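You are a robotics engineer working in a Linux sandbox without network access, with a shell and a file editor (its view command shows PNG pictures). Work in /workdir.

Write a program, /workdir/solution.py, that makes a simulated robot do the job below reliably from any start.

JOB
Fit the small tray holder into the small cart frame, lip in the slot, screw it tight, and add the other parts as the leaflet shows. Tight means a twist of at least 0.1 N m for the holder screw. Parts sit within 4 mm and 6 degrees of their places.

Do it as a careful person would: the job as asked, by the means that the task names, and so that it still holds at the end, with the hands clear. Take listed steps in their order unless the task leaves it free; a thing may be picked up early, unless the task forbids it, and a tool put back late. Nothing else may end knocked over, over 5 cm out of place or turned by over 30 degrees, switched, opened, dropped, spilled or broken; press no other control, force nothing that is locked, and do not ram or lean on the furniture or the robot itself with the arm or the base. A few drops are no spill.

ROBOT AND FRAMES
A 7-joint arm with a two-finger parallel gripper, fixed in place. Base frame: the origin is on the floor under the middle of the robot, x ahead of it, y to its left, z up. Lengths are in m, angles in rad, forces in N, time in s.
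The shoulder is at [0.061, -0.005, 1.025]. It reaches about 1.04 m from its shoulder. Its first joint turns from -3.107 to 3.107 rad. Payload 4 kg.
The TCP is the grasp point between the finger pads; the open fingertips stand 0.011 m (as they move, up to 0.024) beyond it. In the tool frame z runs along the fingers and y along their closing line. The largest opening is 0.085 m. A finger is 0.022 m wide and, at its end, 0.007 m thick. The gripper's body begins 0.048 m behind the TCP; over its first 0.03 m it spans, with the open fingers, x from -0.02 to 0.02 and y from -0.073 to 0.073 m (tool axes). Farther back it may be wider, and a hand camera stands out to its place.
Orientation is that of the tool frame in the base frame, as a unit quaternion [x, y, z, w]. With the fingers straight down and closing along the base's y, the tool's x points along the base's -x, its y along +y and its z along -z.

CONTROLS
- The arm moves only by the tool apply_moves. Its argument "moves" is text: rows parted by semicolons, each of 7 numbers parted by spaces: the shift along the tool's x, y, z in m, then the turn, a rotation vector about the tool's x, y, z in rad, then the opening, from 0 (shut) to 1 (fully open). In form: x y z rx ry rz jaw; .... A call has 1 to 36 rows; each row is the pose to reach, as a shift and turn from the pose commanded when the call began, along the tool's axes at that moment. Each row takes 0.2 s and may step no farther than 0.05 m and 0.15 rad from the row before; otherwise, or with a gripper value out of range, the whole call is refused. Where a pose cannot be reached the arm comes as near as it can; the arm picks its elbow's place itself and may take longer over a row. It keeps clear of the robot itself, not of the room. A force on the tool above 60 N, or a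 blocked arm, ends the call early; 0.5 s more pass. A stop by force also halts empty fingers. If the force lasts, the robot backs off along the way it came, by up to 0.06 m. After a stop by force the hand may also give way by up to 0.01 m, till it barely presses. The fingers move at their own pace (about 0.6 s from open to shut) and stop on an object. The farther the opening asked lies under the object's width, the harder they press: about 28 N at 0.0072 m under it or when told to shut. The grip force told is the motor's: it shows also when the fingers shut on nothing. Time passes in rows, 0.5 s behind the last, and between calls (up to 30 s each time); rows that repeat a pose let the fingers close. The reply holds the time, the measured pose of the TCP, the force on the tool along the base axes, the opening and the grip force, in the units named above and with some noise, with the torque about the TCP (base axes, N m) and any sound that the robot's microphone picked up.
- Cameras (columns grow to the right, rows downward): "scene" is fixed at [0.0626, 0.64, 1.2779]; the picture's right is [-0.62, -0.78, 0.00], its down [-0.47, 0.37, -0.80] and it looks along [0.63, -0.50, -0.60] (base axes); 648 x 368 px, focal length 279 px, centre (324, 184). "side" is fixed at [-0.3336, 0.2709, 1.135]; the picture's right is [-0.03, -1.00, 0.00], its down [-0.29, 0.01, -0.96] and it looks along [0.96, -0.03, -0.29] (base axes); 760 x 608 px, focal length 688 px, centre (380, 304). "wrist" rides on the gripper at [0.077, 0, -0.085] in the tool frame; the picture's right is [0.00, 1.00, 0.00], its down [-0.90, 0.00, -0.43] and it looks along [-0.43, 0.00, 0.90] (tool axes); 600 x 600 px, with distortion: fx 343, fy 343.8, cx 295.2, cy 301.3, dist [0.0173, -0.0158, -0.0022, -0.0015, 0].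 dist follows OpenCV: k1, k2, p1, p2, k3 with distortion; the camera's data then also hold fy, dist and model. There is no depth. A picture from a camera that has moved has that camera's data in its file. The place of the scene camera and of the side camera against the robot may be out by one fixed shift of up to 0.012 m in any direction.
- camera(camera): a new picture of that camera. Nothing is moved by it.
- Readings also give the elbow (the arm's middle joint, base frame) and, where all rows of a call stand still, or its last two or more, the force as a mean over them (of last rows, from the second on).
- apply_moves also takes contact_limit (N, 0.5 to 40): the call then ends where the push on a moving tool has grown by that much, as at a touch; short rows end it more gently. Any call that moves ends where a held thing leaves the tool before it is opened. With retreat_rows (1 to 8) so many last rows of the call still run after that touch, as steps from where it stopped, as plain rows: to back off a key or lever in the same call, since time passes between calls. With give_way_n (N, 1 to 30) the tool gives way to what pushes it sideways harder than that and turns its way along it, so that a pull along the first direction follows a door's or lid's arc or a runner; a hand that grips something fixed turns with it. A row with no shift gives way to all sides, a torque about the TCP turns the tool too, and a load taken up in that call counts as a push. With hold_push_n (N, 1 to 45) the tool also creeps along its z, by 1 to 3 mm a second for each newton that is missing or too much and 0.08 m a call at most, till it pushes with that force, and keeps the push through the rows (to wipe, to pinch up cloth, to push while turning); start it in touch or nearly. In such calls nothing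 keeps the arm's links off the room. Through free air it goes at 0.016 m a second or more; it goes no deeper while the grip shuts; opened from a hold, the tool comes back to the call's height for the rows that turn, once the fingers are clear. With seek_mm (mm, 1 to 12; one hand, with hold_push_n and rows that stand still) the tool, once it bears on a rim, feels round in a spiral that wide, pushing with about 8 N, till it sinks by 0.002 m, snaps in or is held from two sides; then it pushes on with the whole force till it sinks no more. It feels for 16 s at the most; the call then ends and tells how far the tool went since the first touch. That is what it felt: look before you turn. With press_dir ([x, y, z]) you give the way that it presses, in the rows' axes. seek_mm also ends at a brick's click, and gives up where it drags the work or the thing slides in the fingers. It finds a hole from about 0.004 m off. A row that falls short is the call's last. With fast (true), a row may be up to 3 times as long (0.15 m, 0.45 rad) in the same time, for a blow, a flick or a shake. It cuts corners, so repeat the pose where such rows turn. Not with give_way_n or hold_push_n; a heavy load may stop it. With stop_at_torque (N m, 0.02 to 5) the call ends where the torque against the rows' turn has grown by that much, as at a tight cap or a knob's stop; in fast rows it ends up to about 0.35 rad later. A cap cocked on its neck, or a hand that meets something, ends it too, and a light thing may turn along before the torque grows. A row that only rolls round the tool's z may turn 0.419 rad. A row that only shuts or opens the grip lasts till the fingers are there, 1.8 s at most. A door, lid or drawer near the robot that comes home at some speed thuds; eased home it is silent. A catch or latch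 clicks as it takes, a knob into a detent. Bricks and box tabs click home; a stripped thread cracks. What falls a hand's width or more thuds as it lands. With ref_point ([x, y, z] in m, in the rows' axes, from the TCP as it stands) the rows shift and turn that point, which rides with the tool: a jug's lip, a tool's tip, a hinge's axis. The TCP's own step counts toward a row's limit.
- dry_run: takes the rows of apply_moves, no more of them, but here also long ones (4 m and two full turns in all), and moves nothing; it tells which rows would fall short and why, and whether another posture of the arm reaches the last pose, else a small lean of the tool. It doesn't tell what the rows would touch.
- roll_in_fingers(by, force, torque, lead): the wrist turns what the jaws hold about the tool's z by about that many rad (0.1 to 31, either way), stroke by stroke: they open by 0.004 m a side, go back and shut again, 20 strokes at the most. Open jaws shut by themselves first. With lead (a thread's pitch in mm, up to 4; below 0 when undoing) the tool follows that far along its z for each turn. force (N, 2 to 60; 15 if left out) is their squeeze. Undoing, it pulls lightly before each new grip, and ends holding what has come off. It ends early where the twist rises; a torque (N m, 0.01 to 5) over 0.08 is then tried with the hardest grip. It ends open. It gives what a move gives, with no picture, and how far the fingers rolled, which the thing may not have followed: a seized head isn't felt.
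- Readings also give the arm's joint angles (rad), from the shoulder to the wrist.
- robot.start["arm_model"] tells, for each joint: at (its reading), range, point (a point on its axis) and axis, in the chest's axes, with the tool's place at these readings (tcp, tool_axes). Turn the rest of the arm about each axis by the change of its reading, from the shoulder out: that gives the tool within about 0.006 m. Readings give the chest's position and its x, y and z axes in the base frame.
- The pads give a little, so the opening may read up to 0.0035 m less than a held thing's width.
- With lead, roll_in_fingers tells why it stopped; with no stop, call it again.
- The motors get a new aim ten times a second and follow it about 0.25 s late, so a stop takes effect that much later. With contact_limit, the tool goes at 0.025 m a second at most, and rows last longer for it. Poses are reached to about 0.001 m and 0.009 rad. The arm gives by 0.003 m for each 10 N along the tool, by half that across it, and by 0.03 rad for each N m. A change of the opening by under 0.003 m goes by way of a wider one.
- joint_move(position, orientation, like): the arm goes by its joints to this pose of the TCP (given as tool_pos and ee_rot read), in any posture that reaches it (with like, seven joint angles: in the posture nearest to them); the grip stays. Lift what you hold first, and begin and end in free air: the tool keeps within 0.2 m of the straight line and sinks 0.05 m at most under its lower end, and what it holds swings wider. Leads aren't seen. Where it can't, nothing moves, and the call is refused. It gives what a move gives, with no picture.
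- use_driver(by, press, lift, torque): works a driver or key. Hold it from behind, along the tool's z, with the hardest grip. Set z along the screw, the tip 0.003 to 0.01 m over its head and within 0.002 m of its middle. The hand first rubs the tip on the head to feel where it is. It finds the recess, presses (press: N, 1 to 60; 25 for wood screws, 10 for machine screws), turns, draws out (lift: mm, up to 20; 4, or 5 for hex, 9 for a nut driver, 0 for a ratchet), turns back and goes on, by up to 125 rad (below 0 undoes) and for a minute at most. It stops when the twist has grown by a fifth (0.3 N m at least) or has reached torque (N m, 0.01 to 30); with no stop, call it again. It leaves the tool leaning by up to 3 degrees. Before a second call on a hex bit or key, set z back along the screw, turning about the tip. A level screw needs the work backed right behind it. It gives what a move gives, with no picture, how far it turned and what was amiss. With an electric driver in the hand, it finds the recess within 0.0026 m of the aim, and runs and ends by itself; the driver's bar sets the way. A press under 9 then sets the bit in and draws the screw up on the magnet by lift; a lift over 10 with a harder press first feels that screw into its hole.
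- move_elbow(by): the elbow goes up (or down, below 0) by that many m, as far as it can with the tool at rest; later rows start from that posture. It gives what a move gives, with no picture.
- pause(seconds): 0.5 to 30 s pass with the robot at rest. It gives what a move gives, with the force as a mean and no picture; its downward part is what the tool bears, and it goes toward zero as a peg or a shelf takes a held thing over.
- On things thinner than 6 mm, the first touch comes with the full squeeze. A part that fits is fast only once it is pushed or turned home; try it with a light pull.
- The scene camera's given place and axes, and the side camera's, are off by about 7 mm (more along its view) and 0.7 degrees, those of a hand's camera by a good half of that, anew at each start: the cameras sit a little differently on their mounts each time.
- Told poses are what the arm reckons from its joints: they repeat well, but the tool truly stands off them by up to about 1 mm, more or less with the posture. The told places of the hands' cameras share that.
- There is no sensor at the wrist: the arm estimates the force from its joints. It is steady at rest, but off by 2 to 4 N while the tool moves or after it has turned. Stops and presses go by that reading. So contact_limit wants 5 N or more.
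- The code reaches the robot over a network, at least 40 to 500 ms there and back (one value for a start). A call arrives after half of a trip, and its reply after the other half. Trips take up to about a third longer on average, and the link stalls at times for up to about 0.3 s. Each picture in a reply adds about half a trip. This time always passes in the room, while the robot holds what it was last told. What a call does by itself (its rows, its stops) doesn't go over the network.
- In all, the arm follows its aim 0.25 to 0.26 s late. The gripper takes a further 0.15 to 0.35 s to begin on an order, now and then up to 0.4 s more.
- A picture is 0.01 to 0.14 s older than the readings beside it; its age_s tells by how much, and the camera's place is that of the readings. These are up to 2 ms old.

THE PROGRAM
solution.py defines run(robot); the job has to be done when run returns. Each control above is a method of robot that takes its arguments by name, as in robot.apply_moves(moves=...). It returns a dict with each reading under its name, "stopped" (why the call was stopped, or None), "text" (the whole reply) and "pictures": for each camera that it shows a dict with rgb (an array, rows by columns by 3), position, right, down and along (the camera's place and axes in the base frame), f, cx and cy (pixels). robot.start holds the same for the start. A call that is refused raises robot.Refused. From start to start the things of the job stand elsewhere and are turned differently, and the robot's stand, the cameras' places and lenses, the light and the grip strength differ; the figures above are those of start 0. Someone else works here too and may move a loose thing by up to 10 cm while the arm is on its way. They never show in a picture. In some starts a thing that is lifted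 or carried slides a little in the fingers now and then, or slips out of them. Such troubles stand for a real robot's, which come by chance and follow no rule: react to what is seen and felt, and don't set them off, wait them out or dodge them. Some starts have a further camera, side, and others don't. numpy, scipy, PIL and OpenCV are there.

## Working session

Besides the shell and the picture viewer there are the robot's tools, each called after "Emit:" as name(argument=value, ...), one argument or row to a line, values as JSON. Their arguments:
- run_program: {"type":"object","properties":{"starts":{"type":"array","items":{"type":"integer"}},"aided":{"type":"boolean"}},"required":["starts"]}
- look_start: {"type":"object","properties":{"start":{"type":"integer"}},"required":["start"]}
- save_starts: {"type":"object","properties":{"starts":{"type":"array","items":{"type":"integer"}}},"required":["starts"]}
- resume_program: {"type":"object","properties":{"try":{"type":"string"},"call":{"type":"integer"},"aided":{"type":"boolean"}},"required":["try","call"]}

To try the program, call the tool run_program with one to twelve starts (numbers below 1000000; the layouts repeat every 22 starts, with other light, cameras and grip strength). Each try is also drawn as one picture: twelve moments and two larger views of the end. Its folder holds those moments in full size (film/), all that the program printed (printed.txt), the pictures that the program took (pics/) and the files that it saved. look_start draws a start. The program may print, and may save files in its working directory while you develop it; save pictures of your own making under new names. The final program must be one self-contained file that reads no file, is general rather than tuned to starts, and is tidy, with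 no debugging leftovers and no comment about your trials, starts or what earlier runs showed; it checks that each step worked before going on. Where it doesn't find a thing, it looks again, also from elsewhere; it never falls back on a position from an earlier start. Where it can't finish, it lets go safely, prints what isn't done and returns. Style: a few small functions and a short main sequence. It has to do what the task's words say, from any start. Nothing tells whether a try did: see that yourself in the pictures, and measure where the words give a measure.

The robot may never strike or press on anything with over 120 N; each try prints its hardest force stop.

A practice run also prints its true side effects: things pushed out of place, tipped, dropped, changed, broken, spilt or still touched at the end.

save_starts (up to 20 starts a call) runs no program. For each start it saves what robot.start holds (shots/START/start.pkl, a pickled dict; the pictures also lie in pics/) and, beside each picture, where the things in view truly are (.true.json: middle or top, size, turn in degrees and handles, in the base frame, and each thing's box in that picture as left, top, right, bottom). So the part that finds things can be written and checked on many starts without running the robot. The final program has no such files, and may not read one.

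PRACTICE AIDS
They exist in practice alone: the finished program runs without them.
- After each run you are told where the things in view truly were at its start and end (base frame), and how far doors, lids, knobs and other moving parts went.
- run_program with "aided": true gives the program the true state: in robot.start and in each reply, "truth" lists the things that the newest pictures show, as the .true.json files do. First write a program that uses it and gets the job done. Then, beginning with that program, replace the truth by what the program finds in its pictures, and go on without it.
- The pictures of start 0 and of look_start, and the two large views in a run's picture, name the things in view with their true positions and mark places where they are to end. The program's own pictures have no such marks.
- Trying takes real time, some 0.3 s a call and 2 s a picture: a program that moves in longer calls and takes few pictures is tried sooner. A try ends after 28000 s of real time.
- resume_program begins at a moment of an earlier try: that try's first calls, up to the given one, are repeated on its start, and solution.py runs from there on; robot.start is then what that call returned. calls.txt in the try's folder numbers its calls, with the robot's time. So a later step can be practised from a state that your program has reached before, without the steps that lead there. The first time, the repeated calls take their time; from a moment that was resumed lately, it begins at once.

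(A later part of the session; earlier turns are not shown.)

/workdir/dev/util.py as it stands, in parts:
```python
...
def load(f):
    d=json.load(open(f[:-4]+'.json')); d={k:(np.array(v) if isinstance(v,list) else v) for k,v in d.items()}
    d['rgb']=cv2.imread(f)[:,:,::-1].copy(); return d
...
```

```bash
cd /workdir; cat dev/p7_job.py dev/p8_main.py; cat dev/dbg.py dev/dv.py dev/build.py
```

```text
# ---------------------------------------------------------------- looking round the bench

FRAME_LABEL = np.array([[(x, y, 83.7) for x in range(26, 62, 2)] for y in range(99, 109, 2)]) * MM
MOUNT_PLAY = (4, 4, 4, 0.5, 0.5, 0.5)
SURVEY = (-240, -50), (-470, -50), (-470, 200), (-240, 200), (0, 210), (260, 200), (490, 150), (490, -50), (260, -50), (0, -150)


class Bench:
    """Knows where the things are."""

    def __init__(self, robot):
        self.robot, self.arm, self.things = robot, Arm(robot), catalogue()
        (self.frame, self.block, self.leaflet, self.holder, self.tray, self.cup, self.foil,
         self.driver, self.strainer, self.clip, *self.screws) = self.things
        self.held = self.grip = self.origin = None
        self.loose = list(self.screws)

    def others(self, thing=None):
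        known = [(t.shape, t.pose) for t in self.things if t.pose is not None and t is not thing]
        return known + [(SURROUNDS, self.frame.pose)]

    def bodies(self):
        """What rides with the tool."""
        return hand(np.eye(4), self.arm.width) + ([(self.held.shape, inv(self.grip.tool))] if self.held else [])

    def travel(self, goal):
        """Go to a pose in free air; by way of a high place near the robot if something is in between."""
        arm = self.arm
        path = [arm.aim] + arm.path(goal, 60)
        if not all(map(reachable, path[1:])) or collides(self.bodies(), path, self.others(self.held), 4):
            for azimuth, radius, _, roll, *lean in (polar(arm.aim), polar(goal)):
                stopped = arm.move(from_polar(azimuth, min(radius, 0.48), BENCH_Z + 0.33, np.clip(roll, -2.6, 2.6), *lean))
                need(not stopped, stopped)
        stopped = arm.move(goal, 40)
        need(not stopped, stopped)
        if abs(arm.joints[2]) > 0.6:
            arm.read(self.robot.move_elbow(by=0.3))
        if not close(arm.at, goal, 1.5, 1.2):
            arm.go(goal)

    def look_at(self, point, distance, roll=0, lean=0):
        """A list with one view of a point, or with none if the hand cannot get there."""
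        T = viewpoint(point, distance, roll, lean)
        if T is None or collides(self.bodies(), [T, T], self.others(), 15):
            return []
        self.travel(T)
        return [self.arm.look()]

    def find_frame(self):
        """Find the frame, and tell its rear by the label there."""
        arm, frame, views = self.arm, self.frame, []

        def view_from_afar(point, distance):
            arm.swing(viewpoint(point, distance, lean=8))
            self.robot.pause(seconds=0.5)
            return arm.look()

        for azimuth in (30, -30, 0, 60, -60):
            views.append(view_from_afar(apply(deg(z=azimuth), (0.55, 0, BENCH_Z)), 500))
            T, share, _ = max(matches(frame, views, (pose((0.45, 0, BENCH_Z)), 0.45, 0.8), []), key=lambda match: match[2])
            if len(views) > 1 and viewpoint(T[:3, 3], 400) is not None:
                view = view_from_afar(T[:3, 3], 400)
                fits = [fit(FRAME, U, [view], play=(15, 15, 5, 0, 0, 5), reach=16) for U in turns(T, 90)]
                T, share = max(fits, key=lambda f: f[1] + 2 * sample(view.tones, view.project(apply(f[0], FRAME_LABEL)))[..., 0].std())
                if share > 0.5:
                    frame.pose = pose((BENCH_Z - T[2, 3]) * UP) @ T
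                    return view
        raise Fault("the frame is not to be seen")

    def take_stock(self):
        """Measure the frame from all sides, which also tells how the camera sits, and find everything else."""
        frame, views = self.frame, [self.find_frame()]
        for distance, roll, lean in ((300, 0, 32), (330, 0, -10), (330, 125, 0), (330, -125, 0)):
            views += self.look_at(apply(frame.pose, UP * 0.05), distance, roll, lean)
            frame.pose, _ = fit(FRAME, frame.pose, views, reach=16, mount_play=MOUNT_PLAY)
        for x, y in SURVEY:
            views += self.look_at((frame.pose @ mm(x, y))[:3, 3], 380)
        frame.pose, share = fit(FRAME, frame.pose, views, mount_play=MOUNT_PLAY)
        need(share > 0.5, "the frame could not be measured")
        block = frame.pose @ mm(-275, 100)
        self.block.pose, _ = fit(BLOCK, block, nearest_views(views, BLOCK, block, []), reach=16)
        for thing in self.things[2:]:
            area = (frame.pose @ mm(0, 300), 0.36, 0.2) if thing is self.leaflet else self.area()
            thing.pose = find(thing, views, area, self.others())

    def area(self):
        return self.frame.pose @ mm(0, 80), 0.59, 0.32

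    def circle(self, point):
        """Views of a point from three sides."""
        return [view for roll, lean in ((-100, -12), (0, 22), (100, -12)) for view in self.look_at(point, 300, roll, lean)]

    def seek(self, thing):
        """Look for a thing anew: where it was last, then all over the bench."""
        last, thing.pose, views = thing.pose, None, []
        points = [(self.frame.pose @ mm(x, y))[:3, 3] for x, y in ((0, 0), *SURVEY)]
        self.arm.opening = 85
        if last is not None:
            middle = apply(last, thing.shape.middle)
            views, points = self.circle(np.r_[middle[:2], BENCH_Z + 0.04]), sorted(points, key=lambda p: norm(p - middle))
            if thing.seated and views:
                T, share = fit(thing.shape, last, views, self.others(), (5,) * 6, pose(middle), reach=16)
                if share > 0.65:
                    thing.pose = T
                    return
        thing.seated = False
        for point in points:
            thing.pose = find(thing, views, self.area(), self.others()) if views else None
            if thing.pose is not None:
                return
            views += self.circle(point)
        raise Fault(f"the {thing.name} is not to be seen")

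    def confirm(self, thing, view, play=(4, 4, 0, 0, 0, 5), about=None, least=0.52):
        """Whether a view shows the thing where it is thought to be; if so, its pose is refined."""
        T, share = fit(thing.shape, thing.pose, [view], self.others(thing), play, about, reach=12)
        if share > least:
            thing.pose = T
        return share > least


# ---------------------------------------------------------------- handling

class Worker(Bench):
    def pick(self, thing, grip, slant=UP):
        arm = self.arm
        arm.opening = grip.free
        self.travel(cruise(thing.pose @ grip.tool @ STAND_OFF, hand(np.eye(4), grip.free), slant))
        arm.ease(thing.pose @ grip.tool @ STAND_OFF)
        need(self.confirm(thing, arm.look()), f"the {thing.name} is not where it was")
        arm.go(thing.pose @ grip.tool @ STAND_OFF)
        need(arm.feel(thing.pose @ grip.tool, 3) < 2.5, f"something is in the way to the {thing.name}")
        need(arm.jaw(grip.squeeze) > 0.5 * grip.width, f"the fingers missed the {thing.name}")
        self.confirm(thing, arm.look())
        self.held, self.grip = thing, grip._replace(tool=inv(thing.pose) @ arm.at)
        self.origin = thing.pose, self.frame if thing.seated else None
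        thing.home = thing.pose if thing.home is None else thing.home

    def check_hold(self):
        """See that the held thing is still there, and how it sits in the fingers; returns the view."""
        arm, thing, view = self.arm, self.held, self.arm.look()
        thing.pose = was = arm.at @ inv(self.grip.tool)
        pads, others = arm.at @ mm(z=fingertip(arm.width) - 5), self.others(thing)
        share = fit(thing.shape, was, [view], others, (0.1, 0.1, 0.1, 0.1, 0.1, 0.1), pads, reach=3)[1]
        for slip in SLIPS:
            T, better = fit(thing.shape, pads @ slip @ inv(pads) @ was, [view], others, (thing.shape.radius * 20, 0.5, 3, 1, 6, 3), pads)
            if better > max(0.55, share + 0.15):
                thing.pose, self.grip, share = T, self.grip._replace(tool=inv(T) @ arm.at), better
        if arm.width < 0.5 * self.grip.width or (self.grip.squeeze and share < 0.45):
            self.held = None
            raise Fault(f"the {thing.name} left the fingers")
        return view

    def lift(self, slant=UP):
        self.arm.ease(mm(z=self.held.rise) @ self.arm.aim, 15)
        self.held.seated = False
        self.arm.go(cruise(self.arm.aim, self.bodies(), slant), 15)

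    def place(self, goal, base=None, slant=UP):
        """Lower the held thing onto the bench, or into its seat in `base`, and let go."""
        arm, thing = self.arm, self.held
        self.travel(cruise(mm(z=thing.rise) @ goal @ self.grip.tool, self.bodies(), slant))
        self.check_hold()
        seat = inv(base.pose) @ goal if base else None
        for _ in range(3):
            arm.ease(mm(z=thing.rise) @ goal @ self.grip.tool)
            view = self.check_hold()
            if base and self.confirm(base, view, (1, 1, 0, 0, 0, 0.1), pose(goal[:3, 3])):
                goal = base.pose @ seat
            arm.go(mm(z=thing.rise - 5) @ goal @ self.grip.tool, 5)
            gap = arm.feel(goal @ self.grip.tool, 2)
            if gap > thing.drop + 1.5 and thing.parking is not None:
                gap = arm.seek_hole(goal @ self.grip.tool)
            if gap < thing.drop + 1.5:
                return self.release(goal, base is not None, slant)
        raise Fault(f"the {thing.name} does not go down into its place")

    def release(self, goal, seated, slant=UP):
        """Let go, draw back, and see that the thing stays at the goal."""
        arm, thing = self.arm, self.held
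        arm.jaw(self.grip.free)
        thing.pose, thing.seated, self.held = goal, seated, None
        arm.go(arm.aim @ STAND_OFF, 8)
        seen = self.confirm(thing, arm.look(), (3, 3, 0.5 * seated, seated, seated, 4))
        arm.go(cruise(arm.aim, self.bodies(), slant), 20)
        need(seen and (not seated or close(thing.pose, goal, 3.5, 5 if thing.symmetry > 1 else 20)),
             f"the {thing.name} does not sit as it should")

    def bring(self, thing, goals, base=None):
        """Take a thing to one of the goals; False if there is no way to do so."""
        for _ in range(3):
            moves = plan(thing, goals, self.others(thing), base is not None)
            if not moves:
                return False
            move = moves[0]
            self.pick(thing, move.grip, move.slant_out)
            if move.slide:
                for T in track(self.arm.aim, mm(z=1) @ move.goal @ self.grip.tool)[4::4]:
                    self.arm.ease(T, 15)
                self.release(move.goal, False, move.slant_in)
            else:
                self.lift(move.slant_out)
                self.place(move.goal, base if len(moves) == 1 else None, move.slant_in)
            if len(moves) == 1:
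                return True
        return False

    def set_aside(self, thing):
        """Take a thing out of the way: into its hole in the block if it has one, else to a free spot."""
        if thing.parking is not None:
            done = self.bring(thing, turns(self.block.pose @ thing.parking, 1), self.block)
        else:
            spots = (T for T in free_spots(thing.shape, thing.pose, self.others(thing), 25) if not self.in_frame(T))
            done = self.bring(thing, list(islice(spots, 20)))
        need(done, f"the hand cannot get at the {thing.name}")

    def in_frame(self, T):
        return T is not None and abs(apply(inv(self.frame.pose), T[:3, 3])[:2]).max() < 120 * MM

    def put(self, thing, base, seat):
        """Put a thing into its seat in another."""
        if not self.bring(thing, turns(base.pose @ seat, thing.symmetry), base):
            need(not thing.seated, f"the hand cannot get at the {thing.name}")
            self.set_aside(thing)
            need(self.bring(thing, turns(base.pose @ seat, thing.symmetry), base), f"the {thing.name} cannot be brought in")

    def let_go(self):
        """Set down what is held, where it is safe, and draw the hand back."""
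        arm, thing = self.arm, self.held
        with suppress(Fault, self.robot.Refused):
            if thing:
                self.check_hold()
                goals, base = ([self.origin[0]], self.origin[1])
                if thing.parking is not None and upright(goals[0]):
                    goals, base = turns(self.block.pose @ thing.parking, 1), self.block
                way, goal = min(((access(thing, T, self.grip, self.others(thing), True), T) for T in goals), key=lambda w: w[0].cost)
                arm.ease(cruise(arm.aim, self.bodies()))
                self.place(goal, base, way.slant)
        with suppress(Fault, self.robot.Refused):
            if self.held:
                arm.feel(pose((BENCH_Z - lowest(self.bodies(), arm.aim)) * UP) @ arm.aim, 3, 6)
        if thing:
            thing.pose, self.held = arm.at @ inv(self.grip.tool) if self.held else thing.pose, None
            arm.jaw(self.grip.free)
        if lowest(self.bodies(), arm.aim) < CRUISE_Z - 2 * MM:
            arm.feel(arm.aim @ STAND_OFF, 5, 15)
            arm.feel(cruise(arm.aim, self.bodies(), arm.aim[:3, 2] / arm.aim[2, 2]), 5, 15)

    def attempt(self, step, thing, *details):
        """Do a step with a thing; after a mishap, find the thing again and start over."""
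        for tries in range(1, TRIES + 1):
            try:
                if thing.pose is None or tries > 1:
                    self.seek(thing)
                return step(thing, *details)
            except (Fault, self.robot.Refused):
                self.let_go()
                if tries == TRIES:
                    raise

    # ------------------------------------------------------------ the steps of the job

    def clear_frame(self):
        """Take out the parts that lie in the frame, where the holder would shut them in."""
        def ease_of_grip(thing):
            return min(access(thing, thing.pose, grip, self.others(thing), False).cost for grip in thing.grips)

        while inside := [thing for thing in self.things if thing.grips and self.in_frame(thing.pose)]:
            self.attempt(self.set_aside, min(inside, key=ease_of_grip) if inside[1:] else inside[0])

    def start_screw(self, screw, hole):
        """Put a screw into its hole and run it down with the fingers."""
        arm = self.arm
        self.put(screw, self.frame, hole)
        grip = min(grips((0, 0, 17.5), ROUND, [0], 10.6, 22), key=lambda g: strain(screw.pose @ g.tool))
        self.pick(screw, grip)
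        self.held = None
        for _ in range(6):
            if arm.read(self.robot.roll_in_fingers(by=14, force=15, torque=0.04, lead=1.0)):
                break
        self.held = screw
        self.release(self.frame.pose @ hole @ mm(z=-4.7), True)

    def tighten(self, screw):
        arm = self.arm
        tips = turns(pose(screw.pose[:3, 3]) @ mm(z=28), 1)
        tip = min(tips, key=lambda T: strain(T @ self.grip.tool))
        self.travel(cruise(tip @ self.grip.tool, self.bodies()))
        self.check_hold()
        arm.go(tip @ self.grip.tool, 5)
        arm.read(self.robot.use_driver(by=6, press=10, torque=0.35))
        arm.go(cruise(mm(z=5) @ arm.aim, self.bodies()), 5)

    def drive_screws(self, driver):
        """Stand the screwdriver in the clip's hole, so that it can be taken from behind, and tighten the screws."""
        if self.loose:
            if not driver.seated:
                self.put(driver, self.frame, DRIVER_STAND)
            stand = driver.pose
            self.pick(driver, min(FROM_BEHIND, key=lambda grip: strain(stand @ grip.tool)))
            self.lift()
            while self.loose:
                self.tighten(self.loose[-1])
                self.loose.pop()
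            self.place(stand, self.frame)

    def put_back(self, thing):
        if thing.seated or not close(thing.pose @ pose(thing.shape.middle), thing.home @ pose(thing.shape.middle), 20, 15):
            need(self.bring(thing, [thing.home]), f"the {thing.name} cannot be put back")


SLIPS = [np.eye(4), mm(z=5), deg(y=12), deg(y=-12)]
TRIES = 5


def steps(w):
    return [
        ("find the parts", w.take_stock),
        ("clear the frame", w.clear_frame),
        ("fit the holder", lambda: w.attempt(w.put, w.holder, w.frame, mm(z=47))),
        ("put in the first screw", lambda: w.attempt(w.start_screw, w.screws[0], SCREW_HOLES[0])),
        ("put in the second screw", lambda: w.attempt(w.start_screw, w.screws[1], SCREW_HOLES[1])),
        ("tighten the screws", lambda: w.attempt(w.drive_screws, w.driver)),
        ("put the screwdriver back", lambda: w.attempt(w.put_back, w.driver)),
        ("hang in the cup", lambda: w.attempt(w.put, w.cup, w.holder, mm(z=-26.8))),
        ("lay in the foil insert", lambda: w.attempt(w.put, w.foil, w.holder, mm(z=-25.3))),
        ("lay on the drip tray", lambda: w.attempt(w.put, w.tray, w.holder, mm(z=18.9))),
        ("put in the strainer", lambda: w.attempt(w.put, w.strainer, w.tray, mm(z=-5))),
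        ("push in the hose clip", lambda: w.attempt(w.put, w.clip, w.frame, CLIP_HOLE))]


def run(robot):
    todo = steps(Worker(robot))
    for name, step in todo:
        step()


# ---- dev only
import pickle,time,traceback,sys,os
np.set_printoptions(suppress=True,precision=1,linewidth=200)
W=None; LAST={}
def P6(T): return np.r_[T[:3,3]*1000,turn_of(T)/DEG]
def FP(T):
    U=inv(W.frame.pose)@T; return '%s y%.0f t%.1f'%((U[:3,3]*1000).round(1),np.arctan2(U[1,0],U[0,0])/DEG if abs(U[2,2])>.5 else np.arctan2(U[1,2],U[0,2])/DEG,np.arccos(min(1,abs(U[2,2])))/DEG)
class Spy:
    def __init__(s,r): s.r=r; s.n=0; s.start=r.start; s.Refused=r.Refused
    def __getattr__(s,k):
        def f(**kw):
            o=getattr(s.r,k)(**kw); s.n+=1; LAST.update(o); LAST['n']=s.n
            if k in('roll_in_fingers','use_driver','move_elbow') or o.get('stopped') or 'seek_mm' in kw or any('sound' in q or 'heard' in q for q in o):
                print('    @%d'%s.n,k,(apply(inv(W.frame.pose),o['tool_pos'])*1000).round(1) if 'tool_pos' in o and W.frame.pose is not None else '',o.get('ft_force'),o.get('grip_width'),{q:(v[:150 if k!='apply_moves' or q!='stopped' else 60] if isinstance(v,str) else v) for q,v in o.items() if v is not None and 'in row' not in q and q not in ('text','truth','pictures','elbow','chest axes','chest position','joint angles','ee_rot',"joints allow a turn about the tool's z of",'tool_pos','ft_force','wrist_torque','grip_width','gripper_force','mean force','stops so far','clock')})
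            return o
        return f
def truth(th):
    key={'first screw':'r screw','second screw':'r screw','screwdriver':'driver'}.get(th.name,th.name)
    c=apply(th.pose,th.shape.middle); L=[t for t in LAST.get('truth',[]) if key in t['name']]
    if not L: return ''
    t=min(L,key=lambda t:norm(t['centre']-c)); return 'TRUE d%s t%d'%(((t['centre']-c)@W.frame.pose[:3,:3]*1000).round(1),t['tilt'])
_fit=fit
def fit(*a,**k):
    r=_fit(*a,**k); LAST.setdefault('shares',[]).append(r); return r
def wrap_(cls,name,after=None,before=None):
    f=getattr(cls,name)
    def g(s,*a,**k):
        b=before(s,*a,**k) if before else None
        try: r=None; r=f(s,*a,**k); return r
        finally:
            if after: after(s,b,r,*a,**k)
    setattr(cls,name,g)
wrap_(Bench,'confirm',lambda s,b,r,th,*a,**k:print('   @%d confirm'%LAST['n'],th.name,'%.2f'%LAST['shares'][-1][1],'moved',P6(inv(b)@LAST['shares'][-1][0]),FP(th.pose),truth(th)),lambda s,th,*a,**k:th.pose)
def _h(s,b,r,*a,**k):
    th,g=b; print('   @%d hold'%LAST['n'],th.name,'w%.1f'%s.arm.width,['%.2f'%q[1] for q in LAST['shares']],P6(g.tool@inv(s.arm.at)@LAST['shares'][0][0]) if LAST['shares'] else '','USED '+str(P6(g.tool@inv(s.grip.tool))) if s.grip is not g else '',truth(th))
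def _hb(s,*a,**k): LAST['shares']=[]; return s.held,s.grip
wrap_(Worker,'check_hold',_h,_hb)
wrap_(Worker,'pick',lambda s,b,r,*a,**k:print('   w %.1f f %.1f'%(s.arm.width,LAST['gripper_force'])),lambda s,th,g,*a,**k:print('  @%d pick'%LAST.get('n',0),th.name,FP(th.pose),'roll/lean',(polar(th.pose@g.tool)[3:]/DEG).round(),'w',g.width))
wrap_(Worker,'place',None,lambda s,goal,*a,**k:print('  @%d place'%LAST['n'],FP(goal),'roll/lean',(polar(goal@s.grip.tool)[3:]/DEG).round()))
wrap_(Worker,'release',None,lambda s,goal,*a,**k:print('   release at',FP(s.arm.at@inv(s.grip.tool))))
wrap_(Bench,'seek',lambda s,b,r,th:print('  @%d SEEK'%LAST['n'],th.name,FP(th.pose) if th.pose is not None else None))
wrap_(Bench,'take_stock',lambda s,b,r:print(' F',P6(s.frame.pose),'M',P6(s.arm.mount)) if s.frame.pose is not None else 0)
CASES=[]
def case(kind,s,th): CASES.append(dict(kind=kind,n=LAST['n'],name=th.name,mount=s.arm.mount.copy(),at=s.arm.at,width=s.arm.width,poses=[t.pose for t in s.things],truth=LAST.get('truth'),tool=s.grip.tool if s.grip else None))
wrap_(Bench,'confirm',None,lambda s,th,*a,**k:case('confirm',s,th))
wrap_(Worker,'check_hold',None,lambda s,*a,**k:(case('hold',s,s.held),CASES[-1].update(n=LAST['n']+1)))
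_m=matches
def matches(th,*a):
    R=sorted(_m(th,*a),key=lambda m:-m[1]*m[2])
    if W.frame.pose is not None:
        alt=[r for r in R if norm((r[0]-R[0][0])[:3,3])>.02]; print('   match',th.name,FP(R[0][0]),'%.2f/%.2f'%R[0][1:],'alt %.2f/%.2f'%alt[0][1:] if alt else '')
    return R
_F=Fault.__init__
FAULTS=[]
def _fi(s,*a): _F(s,*a); print('  @%d FAULT'%LAST.get('n',0),*a); FAULTS.append('@%d %s'%(LAST.get('n',0),str(a[0])[:60]))
Fault.__init__=_fi
_steps=steps; _run=run
def steps(w):
    global W; W=w; L=_steps(w)
    if STATE:
        st=pickle.loads(STATE); w.arm.mount[:]=st['mount']; w.arm.opening=min(85,w.arm.width); w.robot.n=st['n']
        for t,d in zip(w.things,st['things']): t.__dict__.update(d)
        w.__dict__.update(st['extra'])
        L=L[[n for n,_ in L].index(st['step']):]
    def mk(n,f):
        def g():
            print('== %s @%d t=%.0f cpu=%.0f'%(n,w.robot.n,LAST.get('clock',0),time.process_time()))
            pickle.dump(dict(step=n,n=w.robot.n,mount=w.arm.mount,things=[{k:v for k,v in t.__dict__.items() if k in('pose','seated','home')} for t in w.things],extra={}),open('state_%03d.pkl'%w.robot.n,'wb'))
            f()
        return g
    return [(n,mk(n,f)) for n,f in L if not any(k in n for k in SKIP)]
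def run(robot):
    if 'tool_pos' not in robot.start: robot.start.update(robot.pause(seconds=.5))
    try: _run(Spy(robot))
    except Exception: print('\n'.join(l for l in traceback.format_exc().splitlines() if '^' not in l and ' in g' not in l and 'r=None' not in l)[-350:]); FAULTS.append('CRASH')
    pickle.dump(CASES,open('cases.pkl','wb')); print('.'+' '*2500); print('END calls',LAST['n'],'cpu %.0f'%time.process_time(),FAULTS)
import sys,glob,json,pickle,time; sys.path.insert(0,'/workdir/dev')
from util import load,save,gam
from mont import mont
for _f in sorted(glob.glob('/workdir/dev/p[0-9]*_*.py')): exec(compile(open(_f).read(),_f,'exec'))
np.set_printoptions(suppress=True,precision=2,linewidth=170)
def P6(T): return np.r_[T[:3,3]*1000,turn_of(T)/DEG]
def overlay(v,items,crop=None,s=2,g=0.7,others=()):
    im=cv2.resize(gam(v.rgb,g)[:,:,::-1],None,fx=s,fy=s,interpolation=cv2.INTER_CUBIC); allp=[]
    for sh,T in items:
        i=sh.outline(apply(inv(T),v.camera[:3,3])); P=apply(T,sh.points[i]); P=P[v.sees(P,others)]
        for u in (v.project(P)+.5)*s-.5: cv2.circle(im,(int(u[0]*8),int(u[1]*8)),7,(0,255,0),-1,cv2.LINE_AA,3); allp.append(u)
    if crop:
        c=(np.min(allp,0)+np.max(allp,0))/2 if allp else (300*s,200*s); im=cv2.getRectSubPix(im,crop,(float(int(c[0]))+.5,float(int(c[1]))+.5))
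    return im
def edge_report(sh,T,views,minn=12,others=()):
    G={}
    for v in views:
        pts,ac,fo,st=v.edges(sh,T,3,others); px=v.project(apply(T,pts)); miss=((fo-px)*ac).sum(1)
        push=np.stack([((v.project(apply(T,pts+e*1e-5))-px)*ac).sum(1)/1e-2 for e in np.eye(3)],1)
        for p,a,m,s in zip(pts,push,miss,st):
            t=sh.tangents[norm(sh.points-p).argmin()]
            if abs(t).max()<0.9999 or s<0.04: continue
            k=tuple('*' if abs(t[i])>.5 else '%.1f'%(p[i]*1000) for i in range(3)); G.setdefault(k,[]).append(np.r_[a,m])
    for k in sorted(G):
        A=np.array(G[k])
        if len(A)<minn: continue
        w=np.ones(len(A))
        for _ in range(6):
            H=(A[:,:3].T*w)@A[:,:3]+np.eye(3)*0.01*len(A); x=np.linalg.solve(H,(A[:,:3].T*w)@A[:,3]); w=1/(1+((A[:,3]-A[:,:3]@x)/.5)**2)
        print('   %-22s n=%d'%(','.join(k),len(A)),x.round(1),end='\n')
from truth import *
from types import SimpleNamespace as NS
CAM=np.array([[0,-.903,-.43,.077],[1,0,0,0],[0,-.43,.903,-.085],[0,0,0,1]])
def vload(f,M,w=85):
    v=View(load(f),M); v.tool=v.told@inv(CAM); v.blockers=hand(v.tool,w)[:1]; return v
def wpics(run): return sorted(glob.glob('/workdir/runs/%s/pics/*wrist.png'%run),key=lambda f:int(f.split('/')[-1].split('_')[0]))
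def cases(run):
    run=glob.glob('/workdir/runs/'+run)[0]
    cams=[int(l.split()[0]) for l in open(run+'/calls.txt') if l.split()[-1]=='camera'][::-1]; P=wpics(run.split('/')[-1])[::-1]; C=catalogue(); out=[]
    for c in pickle.load(open(glob.glob(run+'/**/cases.pkl',recursive=True)[0],'rb')):
        c=NS(**c)
        if c.n not in cams: continue
        c.file=P[cams.index(c.n)]; c.run=run.split('/')[-1]; i=[t.name for t in C].index(c.name); c.thing=C[i]; c.shape=C[i].shape
        c.T=c.poses[i] if c.kind=='confirm' else c.at@inv(c.tool); c.F=c.poses[0]
        c.others=[(t.shape,T) for t,T in zip(C,c.poses) if T is not None and t is not C[i]]+[(SURROUNDS,c.F)]
        c.view=lambda c=c: View(load(c.file),c.mount.copy(),hand(c.at,c.width)[:1]); out.append(c)
    return out
def tile(ims,cols,f='/tmp/m.png'):
    while len(ims)%cols: ims.append(ims[0]*0)
    cv2.imwrite(f,np.vstack([np.hstack(ims[i:i+cols]) for i in range(0,len(ims),cols)]))
def lab(im,t): im=np.ascontiguousarray(im); cv2.putText(im,t,(3,14),0,.5,(0,255,255),1); return im
import sys,glob
a=dict(x.split('=') for x in sys.argv[1:])
s=''.join(open(f).read() for f in sorted(glob.glob('/workdir/dev/p[0-9]_*.py')))
if not a.get('final'):
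    s+='\nSTATE=%r\nSKIP=%r\n'%(open(a['state'],'rb').read() if 'state' in a else None,a['skip'].split(',') if 'skip' in a else [])+open('/workdir/dev/dbg.py').read()
    if 'extra' in a: s+=open(a['extra']).read()
open('/workdir/solution.py','w').write(s); compile(s,'s','exec')
```

```bash
cd /workdir; cat dev/log.sh dev/sub.py dev/geofit.py dev/crops.py dev/truth.py; ls runs | tail -8; sh dev/log.sh 030 "tighten" | head -150
```

```text
grep -v '^\. ' /workdir/runs/$1/printed.txt | sed -n "/$2/,/${3:-END}/p" | sed 's/  */ /g; s/\[ /[/g; s/-0\.\([] ]\)/0\1/g; s/\.\([] ]\)/\1/g' | cut -c1-${4:-400}
def sub(f,a,b):
    f='/workdir/dev/'+f if '/' not in f else f
    import glob; f=glob.glob(f+'*')[0]
    s=open(f).read(); assert s.count(a)>=1,(f,a); open(f,'w').write(s.replace(a,b))
def cut(f,a,z,b):
    import glob; f=glob.glob('/workdir/dev/'+f+'*')[0]
    s=open(f).read(); i=s.index(a); j=s.index(z,i) if z else len(s); open(f,'w').write(s[:i]+b+s[j:])
exec(open('/workdir/dev/dv.py').read())
from scipy.spatial import cKDTree
from types import SimpleNamespace as NS
def frame(p): return Shape(
    [box(-p.w, p.w, -p.d, -p.fi, p.fz, p.h), box(-p.w,p.w,-p.d,2-p.d,p.fa,p.h), box(-p.w, p.w, p.ri, p.d, p.h-2, p.h), box(-p.w, p.w, p.d-2, p.d, p.rb, p.h)]
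    + mirrored(box(p.si, p.w, -p.sf, p.sr, p.sh-2, p.sh), box(p.w-2, p.w, -100, 100, p.sb, p.sh),
               box(p.pw-2, p.pw, -p.pd, -p.py, 0, p.ph), box(p.px, p.pw, -p.pd, 2-p.pd, 0, p.ph),
               box(p.pw-2, p.pw, p.py, p.pd, 0, p.ph), box(p.px, p.pw, p.pd-2, p.pd, 0, p.ph)),
    marks=[ring(p.hr, p.h, -p.hx, -p.hy), ring(p.hr, p.h, p.hx, -p.hy), ring(p.cr, p.sh, p.cx, p.cy), oblong(-p.sx, p.sx, p.s0, p.s1, p.h),[(p.t0,p.ty,p.h),(p.t1,p.ty+p.tw,p.h),(p.t1,p.ty-p.tw,p.h)]])
fp=dict(w=120,d=115,fi=85,fz=80,h=84,fa=60,ri=92,rb=10,si=94,sf=84,sr=84,sh=82,sb=10,pw=122,pd=117,py=94,ph=110,px=99,hr=3.3,hx=58,hy=98,cr=4.2,cx=107,cy=0,sx=21,s0=101,s1=106,t0=27,t1=35,ty=103.5,tw=5)
def holder(p): return Shape(
    [box(-p.w, p.w, p.r0, p.r2, p.u, p.t), box(-p.w, p.w, p.r0, p.r1, p.u, p.rh), box(-p.c1, p.c1, -p.cy, -p.wy, 0, p.fl),
     box(-p.c1, p.c1, p.wy, p.cy, 0, p.fl)]
    + mirrored(box(p.wi, p.w, -p.wf, p.r1, p.u, p.wh), box(p.li, p.w, -p.e1, p.r1, p.u, p.t), box(p.ex, p.w, -p.e0, -p.e1, p.u, p.t),
               box(p.sx, p.sx1, -p.s0, -p.s1, p.u, p.sh), box(p.c0, p.c1, -p.cy, p.cy, 0, p.ch), box(p.wx, p.c1, -p.cy, p.cy, 0, p.fl)),
    marks=[ring(p.hr, p.t, -p.hx, -p.hy), ring(p.hr, p.t, p.hx, -p.hy), oblong(-p.l0,-p.l1,p.l2,p.l3,p.t)])
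hp=dict(w=85,r0=79,r1=81,r2=104,u=36,t=38,rh=55,c1=66,c0=64,cy=47,wy=39.5,wx=50,fl=2,wi=83,wf=73,wh=55,li=66,e1=80,e0=110,ex=46.5,sx=68,sx1=83,s0=78,s1=76,sh=45,ch=37,hr=4.2,hx=58,hy=99,l0=72,l1=34,l2=88,l3=99)
def cup(p): return Shape([box(-p.x, p.x, -p.y, p.y, p.u, p.h),rim(p.bx,p.by,0)+rim(p.ix+1.5,p.iy+1.5,p.u)], marks=[rim(p.ix, p.iy, p.h),rim(p.jx,p.jy,p.fl)][:1])
cp=dict(x=55,y=45,u=28,h=30,bx=40,by=30,ix=46,iy=36,jx=39,jy=29,fl=1.5)
def foil(p): return Shape([rim(p.bx,p.by,0)+rim(p.ix+.5,p.iy+.5,p.h-1)],marks=[rim(p.x,p.y,p.h), rim(p.ix, p.iy, p.h)],faint=[box(-p.x, p.x, -p.y, p.y, p.h-1, p.h)])
lp=dict(x=48.5,y=38.5,h=33,bx=39,by=29,ix=43,iy=33)
def tray(p): return Shape([box(-p.hx, p.hx, -p.h0, -p.h1, 23, p.hh)],
             marks=[rim(p.x, p.y, p.h), rim(p.fx, p.fy, p.fh), ring(p.r, p.b),rim(p.bx,p.by,p.b)],
             faint=[rim(38, 36, -2) + rim(38, 36, -1)] + mirrored(box(p.x-.5, p.x+.5, -76, 76, 21, p.h))
             + mirrored(box(-81, 81, p.y-.5, p.y+.5, 21, p.h), axis=1))
tp=dict(hx=24,h0=76,h1=64,hh=45,x=80.5,y=75.5,h=31,fx=60,fy=58,fh=22,r=10,b=1.5,bx=38,by=36)
def geofit(jobs,mount,iters=(5,5,3,3,2,2),ms=(4,4,4,.5,.5,.5),vs=(.4,.4,.4,.08,.08,.08)):
    # jobs: [make,params,T,views,fixed]
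    for j in jobs:
        for v in j[3]: v.tot=np.zeros(6)
    for reach in iters:
        n=6+sum(len(j[1])+6+6*len(j[3]) for j in jobs); H=np.zeros((n,n));g=np.zeros(n);pr=np.zeros(n);pr[:6]=ms;o=6;U=np.repeat([MM,DEG],3);offs=[];tot=np.zeros(n)
        for make,par,T,views,fixed in jobs:
            sh=make(NS(**par));D=[]
            for k in par:
                s2=make(NS(**{**par,k:par[k]+.001})); dd,i=cKDTree(s2.points).query(sh.points); D.append((s2.points[i]-sh.points)/.001*(dd<5e-6)[:,None])
            D=np.stack(D,2)@np.eye(len(par));tree=cKDTree(sh.points);m=len(par);offs.append(o)
            pr[o:o+m]=[.001 if k in fixed else 1 for k in par];pr[o+m:o+m+6]=(10,10,1,.001,.001,10);sh_=[]
            for vi,v in enumerate(views):
                pts,ac,fo,st=v.edges(sh,T,reach);i=tree.query(pts)[1];P=apply(T,pts);px=v.project(P);cam=v.camera
                push=np.stack([((v.project(P+e*1e-5)-px)*ac).sum(1)/1e-5 for e in np.eye(3)],1)
                Jm=np.hstack([-push@cam[:3,:3],-np.cross(P-cam[:3,3],push)@cam[:3,:3]])*U
                J=np.hstack([Jm,np.einsum('ni,nik->nk',push@T[:3,:3],D[i]),np.hstack([push,np.cross(P-T[:3,3],push)])*U,Jm])
                vo=o+m+6+6*vi;ix=np.r_[0:6,o:o+m+6,vo:vo+6];pr[vo:vo+6]=vs;tot[vo:vo+6]=v.tot
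                miss=((fo-px)*ac).sum(1);w=np.clip(st/.08,0,1)**2/(1+(3*miss/reach)**2)*.3
                H[np.ix_(ix,ix)]+=(J.T*w)@J;g[ix]+=(J.T*w)@miss;sh_.append(np.mean((abs(miss)<1.2)&(st>.035)))
            o+=m+6+6*len(views)
            if reach==iters[-1]: make.share=np.round(sh_,2)
        x=np.linalg.solve(H+np.diag(1/pr**2),g-tot/pr**2);mount[:]=mount@pose(x[:3]*MM,x[3:6]*DEG)
        for j,o in zip(jobs,offs):
            m=len(j[1])
            for k,d in zip(j[1],x[o:o+m]): j[1][k]+=d
            y=x[o+m:o+m+6]*U;j[2]=pose(j[2][:3,3]+y[:3],y[3:])@pose(-j[2][:3,3])@j[2]
            for vi,v in enumerate(j[3]):
                y=x[o+m+6+6*vi:][:6];v.tot+=y;y=y*U;v.told=v.told@pose(y[:3],y[3:])
    print('mount',P6(mount))
    for j in jobs: print(j[0].__name__,P6(j[2]),j[0].share,'\n   ',' '.join('%s=%.1f'%kv for kv in j[1].items()),'\n    view rms',np.std([v.tot for v in j[3]],0))
if __name__=='__main__':
    mount=pose(np.array([2.44,-1.05,4.66])*MM,np.array([6.07,5.92,-4.11])*MM)
    V=[View(load(f),mount) for f in sorted(glob.glob('runs/005_start10/pics/*wrist.png'))[1:]]
    for v in V: v.rgb=v.rgb[:365]
    jobs=[[frame,fp,mm(381.1,44.4,740)@deg(z=-89.78)@mm(y=98),V[:9],()],[holder,hp,mm(406,334,740)@deg(z=-85)@mm(y=4),V[9:19],()],
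      [tray,tp,mm(575,-264,740)@deg(z=178),V[19:24],()],[cup,cp,mm(370,-215,740)@deg(z=115),V[24:29],('h',)],[foil,lp,mm(320,-361,740)@deg(z=-65),V[29:],('h',)]]
    geofit(jobs,mount,(5,5,4,3,3,2,2,2))
    S=[(j[0](NS(**j[1])),j[2]) for j in jobs]
    mont([overlay(V[i],[S[k]],(950,640)) for k,i in ((0,4),(1,14),(1,15),(2,22))],2,'/tmp/m.png')
import sys,cv2,numpy as np,glob
sys.path.insert(0,'/workdir/dev')
from util import gam
# run x0 y0 x1 y1 scale cols calls...
run=glob.glob('/workdir/runs/'+sys.argv[1])[0]; x0,y0,x1,y1=map(int,sys.argv[2:6]); s=float(sys.argv[6]); c=int(sys.argv[7]); T=[]
cams=[int(l.split()[0]) for l in open(run+'/calls.txt') if l.split()[-1]=='camera']; P=sorted(glob.glob(run+'/pics/*_wrist.png'),key=lambda f:int(f.split('/')[-1].split('_')[0]))[::-1]; cams=cams[::-1]
for n in sys.argv[8:]:
    im=cv2.resize(gam(cv2.imread(P[cams.index(int(n))]),.7)[y0:y1,x0:x1],None,fx=s,fy=s,interpolation=cv2.INTER_CUBIC if s>1 else cv2.INTER_AREA); cv2.putText(im,n,(4,18),0,.6,(0,255,0),2); T.append(im)
while len(T)%c: T.append(T[0]*0)
cv2.imwrite('/tmp/m.png',np.vstack([np.hstack(T[i:i+c]) for i in range(0,len(T),c)]))
import pickle,glob,numpy as np,os
def run_of(s): return glob.glob('/workdir/runs/01[56]_start%d'%(s%22))[0]
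def truth_of(s):
    d=run_of(s); f=glob.glob(d+'/**/truth.pkl',recursive=True)[0]; out=[]
    for t in pickle.load(open(f,'rb')):
        if not any(t['name']==u['name'] and np.linalg.norm(np.subtract(t['centre'],u['centre']))<.01 for u in out): out.append(t)
    return out
025_start14
026_start14
027_start14
028_start13
029_start13
029_start14
030_start13
030_start17grep: /workdir/runs/030/printed.txt: No such file or directory
```

```bash
cd /workdir; cat /tmp/t.py /tmp/pl.sh; ls shots; python - <<'E'
import json,glob
for t in json.load(open(glob.glob('shots/0/pics/*scene*.true.json')[0])): print(t)
E
```

```text
exec(open('/workdir/dev/dv.py').read())
FR=pickle.load(open('dev/frames.pkl','rb'))
def scene(s):
    F=FR[s]; F=pose((F[0,3],F[1,3],.74),np.arctan2(F[1,0],F[0,0])*UP); C=catalogue(); C[0].pose=F; C[1].pose=F@mm(-275,100); C[2].pose=F@mm(*{8:(4,208),9:(73,209),10:(3,240),15:(50,237)}.get(s,(0,225)))
    tr=truth_of(s)
    if s==10: tr.append(dict(name='screwdriver',centre=(.528,.497,.755),yaw=-18,tilt=0))
    for th in C[3:]:
        key={'first screw':'r screw','second screw':'r screw','screwdriver':'driver'}.get(th.name,th.name)
        t=next((t for t in tr if key in t['name']),None)
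        if not t: continue
        tr.remove(t); T=pose((*t['centre'][:2],.74))@deg(z=t['yaw'])
        if 'holder' in th.name: T=T@mm(0,3.5)
        if 'driver' in th.name: T=T@deg(z=180)@th.rests[0]
        if 'clip' in th.name and t['centre'][2]<.752: T=T@th.rests[1]
        th.pose=T
    return F,C
if __name__=='__main__':
  for s in map(int,sys.argv[1:]):
    F,C=scene(s); fr,bl,le,ho,tray,cup,foil,dr,st,cl,s1,s2=C; t0=time.time()
    def others(t): return [(SURROUNDS,F)]+[(u.shape,u.pose) for u in C if u is not t and u.pose is not None]
    def bring(t,goals,seated=True,tag=''):
        if t.pose is None: return
        t1=time.time(); P=plan(t,goals,others(t),seated); a=t.pose; txt=''
        if not P and t.parking is not None and not tag and not t.seated: bring(t,turns(bl.pose@t.parking,1),tag='V'); return bring(t,goals)
        if not P and tag=='P': print(t.name,'later',end=' '); return
        for m in P:
            txt+='[%s%d/%d c%d]'%('S' if m.slide else '',norm(polar(a@m.grip.tool)[4:])/DEG+.5,norm(polar(m.goal@m.grip.tool)[4:])/DEG+.5,m.cost); a=m.goal
        print(t.name[-5:]+tag,txt or 'NONE!','%.0fs'%(time.time()-t1) if time.time()-t1>3 else '',end=' '); t.pose=P[-1].goal if P else goals[0]; t.seated=seated
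    print(s,end=': ')
    for t in (s1,s2,cl,st,cup)*2:
        if t.pose is not None and abs(apply(inv(F),t.pose[:3,3])[:2]).max()<.12:
            if t.parking is not None: bring(t,turns(bl.pose@t.parking,1),tag='P')
            else: bring(t,list(islice((U for U in free_spots(t.shape,t.pose,others(t)) if abs(apply(inv(F),U[:3,3])[:2]).max()>.2),20)),False,'P')
    bring(ho,[F@mm(z=47)])
    for t,h in zip((s1,s2),SCREW_HOLES): bring(t,turns(F@h,1)); t.pose=F@h@mm(z=-7)
    if dr.pose is not None: home=dr.pose; bring(dr,turns(F@DRIVER_STAND,1)); bring(dr,[home],False)
    for t,G in ((cup,mm(z=20.2)),(foil,mm(z=21.7)),(tray,mm(z=65.9)),(st,mm(z=61)),(cl,CLIP_HOLE)): bring(t,turns(F@G,t.symmetry))
    print('%.0fs'%(time.time()-t0))
export OMP_NUM_THREADS=1 OPENBLAS_NUM_THREADS=1; cd /workdir; echo "$@" | tr ' ' '\n' | xargs -P2 -I{} sh -c 'python /tmp/t.py {} > /tmp/o_{} 2>&1'; for s in "$@"; do cat /tmp/o_$s; done | sed 's/ *[a-z ]*\[[012]*\/[012]* c[0-4]\?[0-9]\]  */ . /g; s/  */ /g; s/river [^a-zN]*//g'
0
1
10
11
12
13
14
15
16
17
18
19
2
20
21
22
23
24
25
26
27
28
29
3
30
31
32
33
34
35
36
37
38
39
4
5
6
7
8
9
time_s
things
```

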